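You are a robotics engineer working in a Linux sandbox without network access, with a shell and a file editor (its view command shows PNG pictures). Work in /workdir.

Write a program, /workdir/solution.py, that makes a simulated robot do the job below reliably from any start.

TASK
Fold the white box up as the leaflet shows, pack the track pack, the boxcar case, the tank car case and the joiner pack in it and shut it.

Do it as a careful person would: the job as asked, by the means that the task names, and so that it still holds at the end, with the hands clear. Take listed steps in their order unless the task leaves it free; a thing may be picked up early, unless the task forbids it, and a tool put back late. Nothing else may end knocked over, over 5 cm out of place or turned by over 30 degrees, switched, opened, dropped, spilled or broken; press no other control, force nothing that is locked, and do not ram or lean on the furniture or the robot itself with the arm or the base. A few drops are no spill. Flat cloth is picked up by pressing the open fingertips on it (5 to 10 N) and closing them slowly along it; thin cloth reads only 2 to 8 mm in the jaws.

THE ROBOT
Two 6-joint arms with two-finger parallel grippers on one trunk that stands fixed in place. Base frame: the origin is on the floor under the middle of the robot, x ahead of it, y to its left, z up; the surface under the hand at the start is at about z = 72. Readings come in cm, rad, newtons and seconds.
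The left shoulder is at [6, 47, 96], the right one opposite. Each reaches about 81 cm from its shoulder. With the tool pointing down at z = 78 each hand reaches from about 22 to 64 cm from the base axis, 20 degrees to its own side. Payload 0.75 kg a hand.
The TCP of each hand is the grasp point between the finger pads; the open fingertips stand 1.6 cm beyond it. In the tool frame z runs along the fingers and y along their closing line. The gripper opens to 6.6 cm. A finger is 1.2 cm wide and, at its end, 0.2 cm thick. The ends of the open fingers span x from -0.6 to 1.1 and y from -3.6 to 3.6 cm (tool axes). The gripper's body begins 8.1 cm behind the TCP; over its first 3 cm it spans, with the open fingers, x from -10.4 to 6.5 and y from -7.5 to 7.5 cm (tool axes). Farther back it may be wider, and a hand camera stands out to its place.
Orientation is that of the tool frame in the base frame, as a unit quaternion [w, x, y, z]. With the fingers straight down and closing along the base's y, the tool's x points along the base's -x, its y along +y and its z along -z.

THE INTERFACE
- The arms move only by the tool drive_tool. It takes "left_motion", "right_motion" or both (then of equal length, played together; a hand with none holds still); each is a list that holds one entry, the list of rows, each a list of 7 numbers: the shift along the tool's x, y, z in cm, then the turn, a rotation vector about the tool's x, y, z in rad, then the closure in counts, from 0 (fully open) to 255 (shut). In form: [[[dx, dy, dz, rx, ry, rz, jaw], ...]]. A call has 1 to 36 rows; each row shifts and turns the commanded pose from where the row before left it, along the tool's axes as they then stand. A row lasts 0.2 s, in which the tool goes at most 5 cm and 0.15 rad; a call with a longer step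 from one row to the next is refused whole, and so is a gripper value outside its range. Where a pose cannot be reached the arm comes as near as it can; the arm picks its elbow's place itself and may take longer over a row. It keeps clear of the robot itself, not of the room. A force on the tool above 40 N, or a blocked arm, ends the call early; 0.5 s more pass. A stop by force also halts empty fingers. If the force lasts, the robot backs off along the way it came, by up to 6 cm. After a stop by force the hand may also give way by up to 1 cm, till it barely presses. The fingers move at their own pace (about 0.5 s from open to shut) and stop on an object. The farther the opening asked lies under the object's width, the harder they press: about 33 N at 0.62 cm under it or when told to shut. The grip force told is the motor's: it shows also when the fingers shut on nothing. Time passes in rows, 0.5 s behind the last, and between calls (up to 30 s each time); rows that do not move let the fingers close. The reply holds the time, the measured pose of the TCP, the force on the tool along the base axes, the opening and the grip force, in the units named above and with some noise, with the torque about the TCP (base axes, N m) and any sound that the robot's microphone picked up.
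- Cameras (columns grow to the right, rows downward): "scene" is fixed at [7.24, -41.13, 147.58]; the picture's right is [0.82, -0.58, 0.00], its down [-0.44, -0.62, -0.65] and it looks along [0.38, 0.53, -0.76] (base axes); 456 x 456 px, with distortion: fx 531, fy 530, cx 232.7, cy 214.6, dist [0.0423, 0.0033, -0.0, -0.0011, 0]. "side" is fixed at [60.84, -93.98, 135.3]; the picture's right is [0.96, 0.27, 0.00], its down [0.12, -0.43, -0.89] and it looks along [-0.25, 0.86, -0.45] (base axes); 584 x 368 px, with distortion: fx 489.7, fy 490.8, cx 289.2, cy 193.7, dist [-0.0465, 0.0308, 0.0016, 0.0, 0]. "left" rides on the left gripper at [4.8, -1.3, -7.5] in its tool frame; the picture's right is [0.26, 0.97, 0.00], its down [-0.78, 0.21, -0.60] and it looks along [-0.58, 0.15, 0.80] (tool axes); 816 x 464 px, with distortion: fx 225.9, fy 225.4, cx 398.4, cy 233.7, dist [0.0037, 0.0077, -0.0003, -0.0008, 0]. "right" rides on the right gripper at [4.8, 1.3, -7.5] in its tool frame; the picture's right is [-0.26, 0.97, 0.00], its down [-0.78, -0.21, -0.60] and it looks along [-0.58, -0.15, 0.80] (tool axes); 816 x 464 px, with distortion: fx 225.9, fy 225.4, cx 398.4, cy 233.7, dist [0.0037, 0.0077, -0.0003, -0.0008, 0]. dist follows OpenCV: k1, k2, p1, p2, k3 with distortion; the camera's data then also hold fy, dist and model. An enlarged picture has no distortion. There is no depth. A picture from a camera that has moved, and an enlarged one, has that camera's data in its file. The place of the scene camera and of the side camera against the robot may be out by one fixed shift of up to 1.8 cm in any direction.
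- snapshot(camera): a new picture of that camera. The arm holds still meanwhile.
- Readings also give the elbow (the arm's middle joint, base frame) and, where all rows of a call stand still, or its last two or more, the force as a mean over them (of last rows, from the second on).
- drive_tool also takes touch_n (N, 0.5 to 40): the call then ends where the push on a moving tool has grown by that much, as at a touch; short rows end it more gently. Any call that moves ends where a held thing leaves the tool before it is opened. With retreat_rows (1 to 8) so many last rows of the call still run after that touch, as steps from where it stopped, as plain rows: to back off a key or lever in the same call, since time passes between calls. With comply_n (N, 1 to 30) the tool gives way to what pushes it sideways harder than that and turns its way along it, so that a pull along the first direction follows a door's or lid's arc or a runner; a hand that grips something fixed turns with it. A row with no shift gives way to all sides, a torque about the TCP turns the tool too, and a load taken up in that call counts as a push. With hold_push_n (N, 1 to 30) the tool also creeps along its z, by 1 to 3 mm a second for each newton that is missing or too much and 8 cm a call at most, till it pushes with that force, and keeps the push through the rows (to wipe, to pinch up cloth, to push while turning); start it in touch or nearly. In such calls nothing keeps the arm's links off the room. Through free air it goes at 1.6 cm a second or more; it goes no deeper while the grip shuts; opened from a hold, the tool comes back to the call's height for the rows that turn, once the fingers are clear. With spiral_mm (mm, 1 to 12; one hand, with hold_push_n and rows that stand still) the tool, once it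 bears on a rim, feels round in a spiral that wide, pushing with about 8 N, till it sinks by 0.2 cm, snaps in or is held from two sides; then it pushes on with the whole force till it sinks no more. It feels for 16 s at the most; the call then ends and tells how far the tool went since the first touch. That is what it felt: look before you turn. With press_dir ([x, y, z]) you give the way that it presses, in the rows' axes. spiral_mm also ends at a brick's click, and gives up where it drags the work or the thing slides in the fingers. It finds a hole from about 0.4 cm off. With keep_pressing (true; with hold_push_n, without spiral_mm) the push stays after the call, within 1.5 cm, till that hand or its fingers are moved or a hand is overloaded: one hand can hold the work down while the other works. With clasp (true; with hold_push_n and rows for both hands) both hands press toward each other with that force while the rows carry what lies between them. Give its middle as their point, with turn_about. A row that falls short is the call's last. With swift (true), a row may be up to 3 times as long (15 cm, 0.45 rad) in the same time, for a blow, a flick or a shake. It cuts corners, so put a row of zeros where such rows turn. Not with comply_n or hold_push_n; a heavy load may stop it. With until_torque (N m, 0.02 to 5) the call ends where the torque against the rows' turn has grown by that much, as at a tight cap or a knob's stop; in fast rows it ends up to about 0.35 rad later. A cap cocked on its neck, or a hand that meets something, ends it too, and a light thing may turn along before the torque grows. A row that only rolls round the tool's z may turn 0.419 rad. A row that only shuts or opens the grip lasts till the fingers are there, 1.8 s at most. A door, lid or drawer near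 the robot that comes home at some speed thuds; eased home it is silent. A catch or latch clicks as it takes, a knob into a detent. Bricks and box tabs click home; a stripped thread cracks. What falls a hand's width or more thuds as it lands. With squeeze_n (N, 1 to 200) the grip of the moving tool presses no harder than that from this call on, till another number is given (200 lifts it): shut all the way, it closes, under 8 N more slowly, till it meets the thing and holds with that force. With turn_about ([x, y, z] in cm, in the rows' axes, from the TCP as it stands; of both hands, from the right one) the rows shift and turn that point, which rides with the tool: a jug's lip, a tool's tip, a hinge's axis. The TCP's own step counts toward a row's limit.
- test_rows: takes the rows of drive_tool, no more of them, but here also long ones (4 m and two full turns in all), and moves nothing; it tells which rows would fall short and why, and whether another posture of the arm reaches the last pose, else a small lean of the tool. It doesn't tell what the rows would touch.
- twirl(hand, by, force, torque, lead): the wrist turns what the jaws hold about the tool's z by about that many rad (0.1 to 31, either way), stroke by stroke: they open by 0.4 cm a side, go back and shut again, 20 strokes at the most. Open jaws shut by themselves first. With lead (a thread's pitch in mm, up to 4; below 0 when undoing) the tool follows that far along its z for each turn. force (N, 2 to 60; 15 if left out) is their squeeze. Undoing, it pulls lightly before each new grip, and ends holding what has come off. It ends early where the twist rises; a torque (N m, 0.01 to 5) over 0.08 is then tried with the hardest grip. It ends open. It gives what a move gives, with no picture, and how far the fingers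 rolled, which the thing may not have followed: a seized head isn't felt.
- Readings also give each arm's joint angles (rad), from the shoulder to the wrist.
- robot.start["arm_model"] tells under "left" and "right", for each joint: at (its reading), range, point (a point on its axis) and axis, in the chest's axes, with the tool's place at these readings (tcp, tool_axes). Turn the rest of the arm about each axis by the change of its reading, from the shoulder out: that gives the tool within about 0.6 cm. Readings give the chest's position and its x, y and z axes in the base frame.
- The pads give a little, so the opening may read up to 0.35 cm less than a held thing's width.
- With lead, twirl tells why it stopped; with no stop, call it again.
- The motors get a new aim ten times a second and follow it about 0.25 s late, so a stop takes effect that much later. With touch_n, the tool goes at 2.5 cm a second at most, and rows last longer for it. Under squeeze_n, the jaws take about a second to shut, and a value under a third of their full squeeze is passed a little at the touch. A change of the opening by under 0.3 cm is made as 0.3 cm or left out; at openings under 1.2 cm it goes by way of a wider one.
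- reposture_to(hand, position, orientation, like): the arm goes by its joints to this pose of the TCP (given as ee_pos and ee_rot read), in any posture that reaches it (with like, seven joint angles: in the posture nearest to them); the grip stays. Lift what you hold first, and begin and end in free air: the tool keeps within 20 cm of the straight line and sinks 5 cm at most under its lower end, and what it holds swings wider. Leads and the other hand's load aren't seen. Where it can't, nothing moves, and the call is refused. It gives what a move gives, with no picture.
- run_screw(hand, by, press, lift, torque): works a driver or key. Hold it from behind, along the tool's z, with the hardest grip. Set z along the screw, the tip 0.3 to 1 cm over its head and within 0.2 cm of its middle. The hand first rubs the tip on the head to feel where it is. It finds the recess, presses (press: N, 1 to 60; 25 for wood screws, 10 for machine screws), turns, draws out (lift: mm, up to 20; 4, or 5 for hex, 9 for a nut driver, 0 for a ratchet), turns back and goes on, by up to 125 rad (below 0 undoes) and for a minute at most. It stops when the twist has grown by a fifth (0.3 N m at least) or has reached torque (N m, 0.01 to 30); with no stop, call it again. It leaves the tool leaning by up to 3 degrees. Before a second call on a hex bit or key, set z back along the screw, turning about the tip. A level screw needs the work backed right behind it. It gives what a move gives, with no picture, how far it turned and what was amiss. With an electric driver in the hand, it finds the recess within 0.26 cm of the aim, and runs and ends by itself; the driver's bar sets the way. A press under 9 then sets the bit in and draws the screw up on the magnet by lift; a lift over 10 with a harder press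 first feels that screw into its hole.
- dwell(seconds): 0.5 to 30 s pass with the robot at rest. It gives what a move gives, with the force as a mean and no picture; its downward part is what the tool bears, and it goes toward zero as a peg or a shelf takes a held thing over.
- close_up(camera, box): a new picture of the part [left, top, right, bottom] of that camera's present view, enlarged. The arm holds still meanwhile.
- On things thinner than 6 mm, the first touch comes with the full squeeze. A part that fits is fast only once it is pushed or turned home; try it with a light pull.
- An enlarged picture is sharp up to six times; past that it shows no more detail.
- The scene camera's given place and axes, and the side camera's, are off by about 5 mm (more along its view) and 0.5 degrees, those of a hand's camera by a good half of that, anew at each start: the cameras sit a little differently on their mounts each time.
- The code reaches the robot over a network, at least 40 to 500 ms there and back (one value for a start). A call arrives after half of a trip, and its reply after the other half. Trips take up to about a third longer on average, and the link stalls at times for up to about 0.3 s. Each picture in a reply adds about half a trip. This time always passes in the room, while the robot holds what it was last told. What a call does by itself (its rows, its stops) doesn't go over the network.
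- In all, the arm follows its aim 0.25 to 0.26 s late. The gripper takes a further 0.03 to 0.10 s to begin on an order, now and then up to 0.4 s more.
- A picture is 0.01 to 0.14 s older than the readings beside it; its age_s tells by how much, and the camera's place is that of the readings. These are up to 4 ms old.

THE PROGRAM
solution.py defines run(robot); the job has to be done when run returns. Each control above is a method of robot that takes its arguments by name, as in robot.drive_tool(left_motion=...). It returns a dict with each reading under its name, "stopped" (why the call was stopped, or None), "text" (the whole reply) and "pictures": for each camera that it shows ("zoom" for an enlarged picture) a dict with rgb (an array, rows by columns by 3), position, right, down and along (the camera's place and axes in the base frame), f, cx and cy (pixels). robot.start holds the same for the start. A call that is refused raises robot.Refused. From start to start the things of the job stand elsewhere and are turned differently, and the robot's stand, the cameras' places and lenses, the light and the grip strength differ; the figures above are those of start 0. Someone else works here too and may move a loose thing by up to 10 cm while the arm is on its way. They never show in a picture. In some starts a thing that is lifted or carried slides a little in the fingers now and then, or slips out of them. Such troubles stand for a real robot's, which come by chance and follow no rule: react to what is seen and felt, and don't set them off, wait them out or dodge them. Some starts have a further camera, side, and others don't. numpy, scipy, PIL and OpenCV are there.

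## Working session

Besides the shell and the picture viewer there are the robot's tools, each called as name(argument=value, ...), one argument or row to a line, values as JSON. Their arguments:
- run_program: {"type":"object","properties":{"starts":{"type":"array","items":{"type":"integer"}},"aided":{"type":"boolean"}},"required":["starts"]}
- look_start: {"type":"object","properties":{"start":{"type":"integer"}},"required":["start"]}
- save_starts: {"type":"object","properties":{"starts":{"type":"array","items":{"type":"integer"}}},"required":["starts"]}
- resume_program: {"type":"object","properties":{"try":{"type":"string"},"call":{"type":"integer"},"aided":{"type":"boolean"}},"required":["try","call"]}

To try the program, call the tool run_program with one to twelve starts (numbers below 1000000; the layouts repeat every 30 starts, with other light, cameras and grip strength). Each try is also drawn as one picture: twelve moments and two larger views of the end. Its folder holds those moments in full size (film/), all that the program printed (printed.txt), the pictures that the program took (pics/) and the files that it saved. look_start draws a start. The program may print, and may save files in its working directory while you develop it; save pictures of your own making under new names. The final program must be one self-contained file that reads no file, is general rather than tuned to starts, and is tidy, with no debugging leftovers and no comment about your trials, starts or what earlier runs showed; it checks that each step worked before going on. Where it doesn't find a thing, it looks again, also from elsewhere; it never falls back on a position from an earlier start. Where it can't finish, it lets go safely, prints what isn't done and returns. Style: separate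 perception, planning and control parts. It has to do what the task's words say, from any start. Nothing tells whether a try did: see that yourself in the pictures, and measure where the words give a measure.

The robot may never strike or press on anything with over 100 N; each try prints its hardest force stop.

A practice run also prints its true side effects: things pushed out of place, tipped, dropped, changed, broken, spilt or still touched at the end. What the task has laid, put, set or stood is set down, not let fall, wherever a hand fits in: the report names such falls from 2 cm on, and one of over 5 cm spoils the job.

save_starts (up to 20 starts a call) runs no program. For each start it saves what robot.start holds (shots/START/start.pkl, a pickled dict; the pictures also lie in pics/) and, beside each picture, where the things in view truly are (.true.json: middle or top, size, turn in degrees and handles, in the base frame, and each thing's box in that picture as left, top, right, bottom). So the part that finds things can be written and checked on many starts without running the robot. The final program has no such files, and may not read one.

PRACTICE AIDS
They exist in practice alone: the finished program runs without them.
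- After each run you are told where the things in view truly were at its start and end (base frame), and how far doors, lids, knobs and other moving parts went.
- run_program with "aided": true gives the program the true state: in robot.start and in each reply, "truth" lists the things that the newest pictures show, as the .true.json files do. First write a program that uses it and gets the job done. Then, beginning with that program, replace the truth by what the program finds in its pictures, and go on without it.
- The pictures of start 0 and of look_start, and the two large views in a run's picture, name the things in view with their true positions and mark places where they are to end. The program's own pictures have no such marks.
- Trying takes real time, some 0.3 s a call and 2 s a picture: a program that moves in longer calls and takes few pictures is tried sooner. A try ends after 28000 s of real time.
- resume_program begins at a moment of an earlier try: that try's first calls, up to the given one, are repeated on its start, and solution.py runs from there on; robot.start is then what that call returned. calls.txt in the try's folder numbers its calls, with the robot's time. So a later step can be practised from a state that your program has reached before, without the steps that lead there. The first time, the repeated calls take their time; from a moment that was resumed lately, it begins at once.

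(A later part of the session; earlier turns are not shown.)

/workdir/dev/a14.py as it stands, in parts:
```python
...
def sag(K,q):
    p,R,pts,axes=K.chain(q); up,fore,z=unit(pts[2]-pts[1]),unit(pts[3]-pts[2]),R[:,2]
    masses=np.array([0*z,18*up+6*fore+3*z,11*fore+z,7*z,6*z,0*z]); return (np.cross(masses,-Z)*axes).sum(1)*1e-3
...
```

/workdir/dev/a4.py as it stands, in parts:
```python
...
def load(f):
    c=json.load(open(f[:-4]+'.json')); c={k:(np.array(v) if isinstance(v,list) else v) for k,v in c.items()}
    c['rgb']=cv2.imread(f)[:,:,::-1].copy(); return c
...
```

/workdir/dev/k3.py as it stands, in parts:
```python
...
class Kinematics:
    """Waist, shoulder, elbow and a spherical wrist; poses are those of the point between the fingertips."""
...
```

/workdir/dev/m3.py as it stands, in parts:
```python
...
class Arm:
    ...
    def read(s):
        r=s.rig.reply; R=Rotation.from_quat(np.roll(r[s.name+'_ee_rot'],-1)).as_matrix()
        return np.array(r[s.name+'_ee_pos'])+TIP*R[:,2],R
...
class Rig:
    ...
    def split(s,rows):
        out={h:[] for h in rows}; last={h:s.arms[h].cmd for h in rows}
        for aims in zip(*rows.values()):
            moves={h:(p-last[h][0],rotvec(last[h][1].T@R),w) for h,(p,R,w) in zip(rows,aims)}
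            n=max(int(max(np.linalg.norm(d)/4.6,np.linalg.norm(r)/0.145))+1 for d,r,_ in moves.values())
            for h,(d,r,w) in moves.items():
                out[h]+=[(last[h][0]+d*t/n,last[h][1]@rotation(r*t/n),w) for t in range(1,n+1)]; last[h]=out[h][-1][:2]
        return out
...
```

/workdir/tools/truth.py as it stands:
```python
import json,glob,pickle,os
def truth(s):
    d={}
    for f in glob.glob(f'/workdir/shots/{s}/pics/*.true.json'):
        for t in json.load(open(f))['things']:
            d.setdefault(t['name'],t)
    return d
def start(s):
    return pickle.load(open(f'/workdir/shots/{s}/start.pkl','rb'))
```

```bash
cd /workdir; cat > dev/a15.py <<'E'
exec(open('/workdir/dev/a14.py').read().split("if __name__")[0])
for n in(15,6,22):
    O=pickle.load(open(f'/workdir/runs/055_start{n}/id.pkl','rb'))
    for h in('left','right'):
        K=Kinematics(start(n)['arm_model'][h],np.array([0,0,96.])); sg=np.array([1,-1,1,1,1,1.])
        res=np.array([1000*(o[h][1]-o[h][0]-sag(K,o[h][1]))*sg for d,o in O]).reshape(3,-1,6)
        if n==15 and h=='right':
            for (d,o),r in zip(O,res[1]): print(d,np.round(r).astype(int))
        for k in range(3):
            up=res[k,[1,16]].mean(0); dn=res[k,[9]].mean(0); big=res[k,17]
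            print(n,h[0],k,'f',np.round((dn-up)/2).astype(int),'mid',np.round((dn+up)/2).astype(int),'big',np.round(big-(dn+up)/2).astype(int),'creep',np.round((res[k,2]-res[k,1]-res[k,10]+res[k,9])/2).astype(int))
E
python3 dev/a15.py
```

```text
15 l 0 f [ 3  9  5  7  3 -6] mid [-4 -2 -3  8  2 -9] big [ 9  6  6 -1  4  8] creep [ 1  1  3  1  1 -1]
15 l 1 f [ 7 14  7  2  4  3] mid [ 0 -3 -1  0  3 -2] big [ 3 16 12  7  1  4] creep [0 2 3 0 1 0]
15 l 2 f [3 9 7 5 3 1] mid [ 1 -3 -2 -3  2  0] big [ 6 18  8  5 10  4] creep [0 2 3 1 1 0]
0.03 [ -3 -14  -9   5   4  -7]
0.06 [ -3 -14 -11  -8   2  -2]
w [ -1 -12  -7  -6   2   0]
0.05 [ 5 -2  0  6  9 -2]
0.04 [5 8 9 6 3 6]
0.03 [ 4 13 12 -4 -1  5]
0.02 [ 2 13 11  5  2  1]
0.01 [ 3 15  9  6 -6 -3]
0 [ 3 14 15 -2 -5  4]
-0.01 [ 2 14  8  8  3 -3]
w [ 2 12  5  8  2 -3]
0 [-6  2 -5  0  4 -8]
0.01 [-5 -8 -8 -5  0  1]
0.02 [ -5 -13  -6   1   1  -4]
0.03 [ -4 -11  -6   0  -4  -9]
0.04 [ -6 -14  -9   4   0  -3]
0.05 [ -2 -13   0 -10  -7   8]
-0.1 [ 0 10  7  9  4 -1]
w [ 0  9  4  9  4 -1]
15 r 0 f [7 9 9 3 3 6] mid [ 2 -3 -1  2  3  2] big [ 2 14  6  4  6 -4] creep [3 1 3 4 5 1]
15 r 1 f [ 2 14  7  8  3 -3] mid [0 0 1 0 0 0] big [ 0 10  6  9  4 -1] creep [1 2 3 1 1 1]
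15 r 2 f [5 8 5 2 5 5] mid [ 0 -3 -2  0 -1  0] big [-5  5  4  5  4 -5] creep [ 1  2  2 -1  3  2]
6 l 0 f [5 8 6 5 5 1] mid [ 4 -2  3 -4 -1  7] big [ -1   6  -1  18   5 -16] creep [2 1 3 0 1 0]
6 l 1 f [ 4 13 10  2  0  5] mid [ 1 -2  1 -1  0 -2] big [-2 12  8  9  1  6] creep [2 1 4 1 1 1]
6 l 2 f [5 9 4 2 8 6] mid [ 1 -3 -4 -1  5  4] big [ 2  8  7  3 -1 -2] creep [1 1 3 1 2 3]
6 r 0 f [6 6 7 0 5 6] mid [-1 -3  0 -1 -1  0] big [ 0  7 10  3 -6  2] creep [2 2 5 0 0 1]
6 r 1 f [ 5 11  5  5  6  1] mid [ 0 -1 -1  2  3 -3] big [ 1 13 15 -1 -6  9] creep [0 1 4 0 0 0]
6 r 2 f [5 8 7 2 3 6] mid [-2 -3 -2  2  1 -2] big [ 6 14 20  0 -3  5] creep [ 0  1  4 -1  2  2]
22 l 0 f [ 6 10  7  2  2  9] mid [-1 -2 -1  0  0  0] big [6 6 6 3 3 4] creep [3 2 4 1 0 1]
22 l 1 f [ 4 14 10  1 -3  5] mid [ 1 -4  1 -4  0  1] big [-2 14  3  9  5 -4] creep [ 1  2  4  2 -2  1]
22 l 2 f [4 7 4 6 2 1] mid [ 0 -4 -2  2  1  0] big [ 3 14  7  2  6  4] creep [2 1 3 3 0 0]
22 r 0 f [6 7 7 2 2 7] mid [-1 -4 -1  0  1 -1] big [ 9 10 10 -2  2 13] creep [0 1 3 0 0 1]
22 r 1 f [ 4 14  7  5  3  1] mid [-2 -2 -1  5  4 -3] big [ 2 14  8  3  0  1] creep [1 3 2 1 0 1]
22 r 2 f [5 9 6 2 2 7] mid [-1 -3 -1  2 -2 -4] big [ 2  6 -3  3 14  3] creep [1 2 2 1 2 1]
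```

```bash
cd /workdir; ls; ls dev tools; wc -l dev/*.py
```

```text
dev
pics
runs
shots
solution.py
start0
tools
dev:
a1.py
a10.py
a11.py
a12.py
a13.py
a14.py
a15.py
a2.py
a3.py
a4.py
a5.py
a6.py
a7.py
a8.py
a9.py
box0.py
e1.py
e10.py
e11.py
e12.py
e13.py
e14.py
e15.py
e16.py
e17.py
e18.py
e19.py
e2.py
e20.py
e21.py
e22.py
e23.py
e24.py
e25.py
e26.py
e27.py
e28.py
e29.py
e3.py
e30.py
e31.py
e32.py
e33.py
e34.py
e35.py
e36.py
e37.py
e4.py
e5.py
e6.py
e7.py
e8.py
e9.py
err15.pkl
err6.pkl
fit0.py
k3.py
kin0.py
lib0.py
lib1.py
lib2.py
m3.py
mk.sh
model15.py
p3.py

tools:
ang.py
catches.py
last.sh
mock.py
mont.py
rd.py
top.py
truth.py
    22 dev/a1.py
    10 dev/a10.py
    27 dev/a11.py
    16 dev/a12.py
    17 dev/a13.py
    34 dev/a14.py
    11 dev/a15.py
    19 dev/a2.py
    18 dev/a3.py
    59 dev/a4.py
    29 dev/a5.py
    28 dev/a6.py
    21 dev/a7.py
    23 dev/a8.py
    19 dev/a9.py
    27 dev/box0.py
    22 dev/e1.py
    16 dev/e10.py
    19 dev/e11.py
    20 dev/e12.py
    26 dev/e13.py
    23 dev/e14.py
    34 dev/e15.py
    21 dev/e16.py
    22 dev/e17.py
    13 dev/e18.py
    26 dev/e19.py
    17 dev/e2.py
    29 dev/e20.py
     8 dev/e21.py
    19 dev/e22.py
    20 dev/e23.py
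    13 dev/e24.py
     9 dev/e25.py
    11 dev/e26.py
    12 dev/e27.py
    12 dev/e28.py
     6 dev/e29.py
    20 dev/e3.py
    13 dev/e30.py
     9 dev/e31.py
    31 dev/e32.py
    10 dev/e33.py
    29 dev/e34.py
    33 dev/e35.py
     7 dev/e36.py
    13 dev/e37.py
    27 dev/e4.py
    22 dev/e5.py
    21 dev/e6.py
    23 dev/e7.py
    21 dev/e8.py
    16 dev/e9.py
    45 dev/fit0.py
    40 dev/k3.py
    26 dev/kin0.py
    67 dev/lib0.py
    60 dev/lib1.py
    92 dev/lib2.py
   182 dev/m3.py
    13 dev/model15.py
   201 dev/p3.py
  1799 total
```

```bash
cd /workdir; cat dev/k3.py; cat dev/m3.py; cat dev/mk.sh
```

```text
import numpy as np, cv2, pickle, time
from scipy import ndimage
from scipy.optimize import least_squares
from scipy.spatial.transform import Rotation
np.set_printoptions(precision=2,suppress=True,linewidth=200)
X,Y,Z=np.eye(3)
TABLE=72.0
TIP=1.6
OPEN=6.59
def turn(axis,deg): return rotation(np.radians(deg)*np.asarray(axis,float))
def rotation(v): return cv2.Rodrigues(np.asarray(v,float))[0]
def rotvec(R): return Rotation.from_matrix(R).as_rotvec()
def unit(v): return np.asarray(v,float)/np.linalg.norm(v)
def wrap(a): return (a+np.pi)%(2*np.pi)-np.pi
class Kinematics:
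    """Waist, shoulder, elbow and a spherical wrist; poses are those of the point between the fingertips."""
    JOINTS=[0,1,3,4,5,6]
    def __init__(s,model,chest):
        at,pts=np.array(model['at'])[s.JOINTS],np.array(model['point'])[s.JOINTS]+chest
        s.range=np.array(model['range'])[s.JOINTS]
        s.shoulder=pts[1]; s.sign=np.sign(model['axis'][0][2])
        upper=pts[2]-pts[1]
        s.upper,s.fore=np.linalg.norm(upper),np.linalg.norm(pts[4]-pts[2])
        s.hand=np.linalg.norm(np.array(model['tcp'])+chest-pts[4])+TIP
        s.crook=np.arccos(upper[2]/s.upper)-at[1]
    def chain(s,q):
        A=rotation(Z*s.sign*q[0]); B=A@rotation(Y*(q[1]+q[2])); C=B@rotation(Z*s.sign*q[3]); R=C@rotation(Y*q[4])@rotation(Z*s.sign*q[5])
        elbow=s.shoulder+s.upper*(A@rotation(Y*(q[1]+s.crook)))[:,2]; wrist=elbow+s.fore*B[:,2]
        pts=np.array([s.shoulder,s.shoulder,elbow,wrist,wrist,wrist])
        axes=np.array([s.sign*Z,A[:,1],A[:,1],s.sign*B[:,2],C[:,1],s.sign*R[:,2]])
        return wrist+s.hand*R[:,2],R,pts,axes
    def forward(s,q): return s.chain(q)[:2]
    def inverse(s,p,R):
        d=p-s.hand*R[:,2]-s.shoulder; r=np.linalg.norm(d)
        if not 5<r<s.upper+s.fore: return None
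        az,down=np.arctan2(d[1],d[0]),np.arccos(d[2]/r)
        up=down-np.arccos((r*r+s.upper**2-s.fore**2)/(2*r*s.upper)); fo=down+np.arccos((r*r+s.fore**2-s.upper**2)/(2*r*s.fore))
        W=(rotation(Z*az)@rotation(Y*fo)).T@R
        return np.array([s.sign*az,up-s.crook,fo-up+s.crook,s.sign*np.arctan2(W[1,2],W[0,2]),np.arccos(np.clip(W[2,2],-1,1)),s.sign*np.arctan2(W[2,1],-W[2,0])])
    def margin(s,q): return -1.0 if q is None else min((q-s.range[:,0]).min(),(s.range[:,1]-q).min(),q[2]-s.crook-0.15,q[4]-0.1)
import re
# ---- box model
def mirror(poly): return [(-u,v) for u,v in poly]
def both(half): return half+mirror(half)[::-1]
WING=[(8.8,14.1),(9.8,14.4),(10.7,15.0),(12.0,16.5),(13.45,19.0),(13.45,27.85),(8.95,29.6),(8.8,29.6)]
FEAR=[(9.37,-8.22),(14.2,-8.22),(14.2,-12.3),(13.2,-14.3),(9.37,-14.3)]
BEAR=[(9.37,8.22),(14.2,8.22),(14.2,12.0),(13.2,13.9),(9.37,13.9)]
SIDE=[(9.1,-8.22),(14.35,-8.22),(14.35,8.22),(9.1,8.22)]
PANELS={
 'floor':(None,(0,0),(1,0),both([(9.1,-8.45),(9.1,8.45)])),
 'right side':('floor',(9.1,0),(1,0),SIDE),
 'left side':('floor',(-9.1,0),(-1,0),mirror(SIDE)),
 'right front ear':('right side',(11.8,-8.22),(0,-1),FEAR),
 'left front ear':('left side',(-11.8,-8.22),(0,-1),mirror(FEAR)),
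 'right back ear':('right side',(11.8,8.22),(0,1),BEAR),
 'left back ear':('left side',(-11.8,8.22),(0,1),mirror(BEAR)),
 'front wall':('floor',(0,-8.45),(0,-1),both([(9.22,-8.45),(9.22,-13.65)])),
 'wall top':('front wall',(0,-13.65),(0,-1),both([(8.93,-13.65),(8.93,-14.13)])),
 'inner wall':('wall top',(0,-14.13),(0,-1),both([(8.9,-14.13),(8.6,-19.28),(6.8,-19.28),(6.6,-19.47),(3.5,-19.47),(3.3,-19.28)])),
 'back wall':('floor',(0,8.45),(0,1),both([(9.22,8.45),(9.22,13.69)])),
 'lid':('back wall',(0,13.69),(0,1),both([(8.8,13.69),(8.8,30.0)])),
 'right lid wing':('lid',(8.8,23),(1,0),WING),
 'left lid wing':('lid',(-8.8,23),(-1,0),mirror(WING)),
 'lid flap':('lid',(0,30.0),(0,1),both([(8.55,30.0),(7.3,34.6)])),
}
MID=0.08
class Box:
    def __init__(s,x,y,yaw,angles=None):
        s.x,s.y,s.yaw=x,y,yaw; s.angles={**dict.fromkeys(PANELS,0.0),**(angles or {})}
    @property
    def R(s): return turn(Z,s.yaw)
    def at(s,u,v,z=0.0): return np.array([s.x,s.y,TABLE])+s.R@[u,v,z]
    def but(s,**k): return Box(s.x,s.y,s.yaw,{**s.angles,**{n.replace('_',' '):a for n,a in k.items()}})
    def frame(s,name):
        parent,pivot,out,_=PANELS[name]
        if parent is None: return s.R,s.at(0,0,MID)
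        R,t=s.frame(parent); c=np.array([*pivot,0.0]); H=turn(np.cross([*out,0],Z),s.angles[name])
        return R@H,t+R@(c-H@c)
    def on(s,name,u,v,n=0.0):
        R,t=s.frame(name); return t+R@[u,v,n]
# ---- control
FRIC=np.array([3,12,10,3,3,6])*1e-3
STIFF=np.array([80,270,240,30,80,20.])
CAL={15:{'left':[0.28,0.6,-0.62,-1.04,0.68,0.5],'right':[0.53,-0.45,1.01,0.6,-3.21,-1.81]},
     10:{'left':[1.75,0.59,-0.37,-4.76,-0.21,2.12],'right':[-0.6,-0.83,1.08,2.43,-0.77,0.94]}}
class Trouble(Exception): pass
def tool(closing,along=-Z):
    z=unit(along); y=unit(closing-z*(closing@z)); return np.stack([np.cross(y,z),y,z],1)
class Arm:
    def __init__(s,rig,name,offsets):
        s.rig,s.name=rig,name; s.kin=Kinematics(rig.reply['arm_model'][name],np.array([0,0,96.])); s.offsets=np.radians(offsets)
        s.w=OPEN; s.sync()
    def read(s):
        r=s.rig.reply; R=Rotation.from_quat(np.roll(r[s.name+'_ee_rot'],-1)).as_matrix()
        return np.array(r[s.name+'_ee_pos'])+TIP*R[:,2],R
    def joints(s):
        q=s.kin.inverse(*s.read()); told=np.array(s.rig.reply[s.name+'_joint angles'])[Kinematics.JOINTS]
        return (told if q is None or np.abs(q-told).max()>0.02 else q)+s.offsets
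    def pose(s): return s.kin.forward(s.joints())
    @property
    def width(s): return s.rig.reply[s.name+'_grip_width']
    def sync(s):
        s.q=s.joints(); s.p,s.R=s.pose(); s.F=np.zeros(3); s.lead=np.zeros(6); s.bias=np.zeros(6); s.cmd=s.read()
    def solve(s,p,R):
        q=s.kin.inverse(p,R)
        if q is None or s.kin.margin(q-s.offsets)<0: raise Trouble('%s hand cannot reach %s %s'%(s.name,p,q))
        return q
    def aim(s,q,F):
        p,R,pts,axes=s.kin.chain(q); up,fore,z=unit(pts[2]-pts[1]),unit(pts[3]-pts[2]),R[:,2]
        masses=np.array([0*z,18*up+6*fore+3*z,11*fore+z,7*z,6*z,0*z])
        sag=(np.cross(masses,-Z)*axes).sum(1)*1e-3; load=np.cross(axes,p-pts)@F/100/STIFF
        return s.kin.forward(q-s.offsets-sag+s.lead+s.bias+load)
    def row(s,q,F,w):
        s.lead=np.clip(s.lead+3*(q-s.q),-FRIC,FRIC); s.q=q
        return (*s.aim(q,F),w)
    def encode(s,aims):
        rows=[]
        for p,R,w in aims:
            p0,R0=s.cmd; s.cmd=p,R
            rows.append([*map(float,R0.T@(p-TIP*R[:,2]-p0+TIP*R0[:,2])),*map(float,rotvec(R0.T@R)),float(np.clip(255*(1-w/OPEN),0,255))])
        return [rows]
    def need(s,g,step,ang):
        if 'q' in g:
            dq=np.abs(g['q']-s.q); return max(dq[:3].sum()*60/step,dq.sum()/ang,0)
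        return max(np.linalg.norm(g.get('p',s.p)-s.p)/step,np.linalg.norm(rotvec(s.R.T@g.get('R',s.R)))/ang,np.linalg.norm(g.get("F",s.F)-s.F)/10)
    def rows(s,g,n):
        q0,p0,R0,w0,F0=s.q,s.p,s.R,s.w,s.F
        p,R=s.kin.forward(g['q']) if 'q' in g else (np.array(g.get('p',p0),float),g.get('R',R0))
        w,F,d=g.get('w',w0),np.array(g.get('F',F0),float),rotvec(R0.T@R)
        ts=np.arange(1,n+1)/n
        qs=[q0+(g['q']-q0)*t if 'q' in g else s.solve(p0+(p-p0)*t,R0@rotation(d*t)) for t in ts]
        if np.abs(np.diff([q0]+qs,axis=0)).max()>1: raise Trouble('wrist wraps')
        s.p,s.R,s.w,s.F=p,R,w,F
        return [s.row(q,F0+(F-F0)*t,w0+(w-w0)*t) for q,t in zip(qs,ts)]
    def go(s,*segs,**k): return s.rig.play([{s.name:g} for g in segs],**k)
    def to(s,p=None,R=None,w=None,F=None,**k): return s.go({n:v for n,v in dict(p=p,R=R,w=w,F=F).items() if v is not None},**k)
    def by(s,d,**k): return s.to(s.p+d,**k)
    def room(s,poses):
        qs=[s.kin.inverse(g['p'],g['R']) for g in poses]
        if any(q is None for q in qs) or (len(qs)>1 and np.abs(np.diff(qs,axis=0)).max()>2): return -1.0
        return min(s.kin.margin(q-s.offsets) for q in qs)
    def error(s): return s.pose()[0]-s.p
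    def settle(s,n=2,tol=0.08):
        for i in range(n):
            if np.linalg.norm(s.error())<tol: break
            s.bias+=0.8*(s.q-s.joints()); s.go({},{})
    def travel(s,p,R,w=None,high=12):
        """up, across by the joints, down"""
        z=TABLE+high; segs=[]; s.bias*=0
        if s.p[2]<z-0.5: segs.append(dict(p=np.r_[s.p[:2],z],F=np.zeros(3)))
        segs.append(dict(q=s.solve(np.r_[p[:2],max(z,p[2])],R),w=s.w if w is None else w))
        segs+=[dict(p=p,R=R),{},{},{}]
        return s.go(*segs,step=4,ang=0.13)
    def park(s): s.travel(np.array([34,28 if s.name=='left' else -24,TABLE+20.]),DOWN,high=16)
    def show(s,tag,box=None):
        p,R=s.pose(); d=p-s.p
        if box: p,d=box.R.T@(p-box.at(0,0)),box.R.T@d
        r=s.rig.reply; print(tag,s.name[0],p,'off',d,np.round(np.degrees(rotvec(R@s.R.T)),1),'F',r[s.name+'_force'],'w',s.width,r[s.name+'_finger_force'],'#%d'%len(s.rig.log))
class Rig:
    def __init__(s,robot,cal):
        s.robot=robot; s.reply=robot.start; s.log=[]; s.truth={}; s.note(robot.start)
        s.left,s.right=Arm(s,'left',cal['left']),Arm(s,'right',cal['right']); s.arms={'left':s.left,'right':s.right}
    def note(s,r):
        s.seen={t['name'].replace('white box ',''):t for t in r.get('truth') or []}; s.truth.update(s.seen)
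    def call(s,name,**k):
        r=getattr(s.robot,name)(**k)
        if 't' in r: s.reply=r
        s.note(r)
        s.log.append(dict(name=name,args=k,reply={a:b for a,b in r.items() if a!='pictures'},pics={c:{a:b for a,b in p.items() if a!='rgb'} for c,p in r.get('pictures',{}).items()}))
        return r
    def save(s): pickle.dump(s.log,open('log.pkl','wb'))
    def snap(s,c): return s.call('snapshot',camera=c)['pictures'][c]
    def wait(s,t): s.call('dwell',seconds=t)
    def split(s,rows):
        out={h:[] for h in rows}; last={h:s.arms[h].cmd for h in rows}
        for aims in zip(*rows.values()):
            moves={h:(p-last[h][0],rotvec(last[h][1].T@R),w) for h,(p,R,w) in zip(rows,aims)}
            n=max(int(max(np.linalg.norm(d)/4.6,np.linalg.norm(r)/0.145))+1 for d,r,_ in moves.values())
            for h,(d,r,w) in moves.items():
                out[h]+=[(last[h][0]+d*t/n,last[h][1]@rotation(r*t/n),w) for t in range(1,n+1)]; last[h]=out[h][-1][:2]
        return out
    def play(s,segs,step=3,ang=0.1,**k):
        hands=[h for h in s.arms if any(h in g for g in segs)]; rows={h:[] for h in hands}
        for g in segs:
            n=max(1,*(int(np.ceil(s.arms[h].need(g.get(h,{}),step,ang)-1e-6)) for h in hands))
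            for h in hands: rows[h]+=s.arms[h].rows(g.get(h,{}),n)
        i=0; s.lost=False; rows=s.split(rows)
        while i<len(rows[hands[0]]):
            r=s.call('drive_tool',**{h+'_motion':s.arms[h].encode(rows[h][i:i+36]) for h in hands},**k)
            for l in r['text'].split('\n'):
                if 'sound' in l or 'heard' in l or 'short' in l: print('  TEXT',l[:200])
            if 'out of reach' in r['text'] and not r['stopped']: r['stopped']='short'
            if not r['stopped']: i+=36; continue
            print('STOP',r['stopped'][:120],'#%d'%len(s.log))
            if 'left the tool' in r['stopped']:
                s.lost=True; i=min(i+int(re.search(r'row (\d+)',r['stopped'])[1]),len(rows[hands[0]])-1)
                for a in s.arms.values(): a.cmd=a.read()
                rows=s.split({h:rows[h][i:] for h in hands}); i=0
                continue
            for a in s.arms.values(): a.sync()
            return False
        return True
    def resume(s):
        for a in s.arms.values(): s.reset(a,a.p+2*Z,a.R); a.w=a.width
    def reset(s,arm,p,R):
        arm.F=np.zeros(3); arm.lead*=0; arm.bias*=0; arm.q=arm.solve(p,R); arm.p,arm.R=np.array(p,float),R; arm.cmd=c=arm.aim(arm.q,arm.F)
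        s.call('reposture_to',hand=arm.name,position=[float(x) for x in c[0]-TIP*c[1][:,2]],orientation=[float(x) for x in np.roll(Rotation.from_matrix(c[1]).as_quat(),1)])
    def look(s,tag=None,cam='scene',zoom=None):
        if zoom is None: s.snap(cam)
        else:
            c=s.robot.start['pictures'].get(cam) or s.snap(cam); u,v=project(c,zoom[0]); H,W=c['rgb'].shape[:2]; hv=zoom[1]; hu=hv*W/H
            u=np.clip(u,hu,W-hu); v=np.clip(v,hv,H-hv); s.call('close_up',camera=cam,box=[int(x) for x in(u-hu,v-hv,u+hu,v+hv)])
        t=s.truth['white box']; b=Box(*t['centre'][:2],t['yaw'],{k:v['now'] for k,v in s.truth.items() if 'now' in v})
        if tag: print('  LOOK',tag,t['centre'],t['yaw'],t.get('tilt'),{''.join(w[0] for w in k.split()):v['now'] for k,v in s.seen.items() if abs(v.get('now',0))>1.5},'#%d'%len(s.log))
        return b
def project(c,P):
    d=np.asarray(P,float)-c['position']; z=d@c['along']; x=d@c['right']/z; y=d@c['down']/z
    if 'dist' in c:
        k1,k2,p1,p2,k3=c['dist']; r2=x*x+y*y; g=1+r2*(k1+r2*(k2+r2*k3))
        x,y=x*g+2*p1*x*y+p2*(r2+2*x*x),y*g+p1*(r2+2*y*y)+2*p2*x*y
    return np.stack([c['cx']+c['f']*x,c['cy']+c.get('fy',c['f'])*y],-1)
DOWN=np.diag([-1.,1,-1])
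#!/bin/bash
cd /workdir/dev; cat k3.py m3.py p3.py "$@" > ../solution.py; cd ..; python3 -c "import runpy; runpy.run_path('solution.py')"
```

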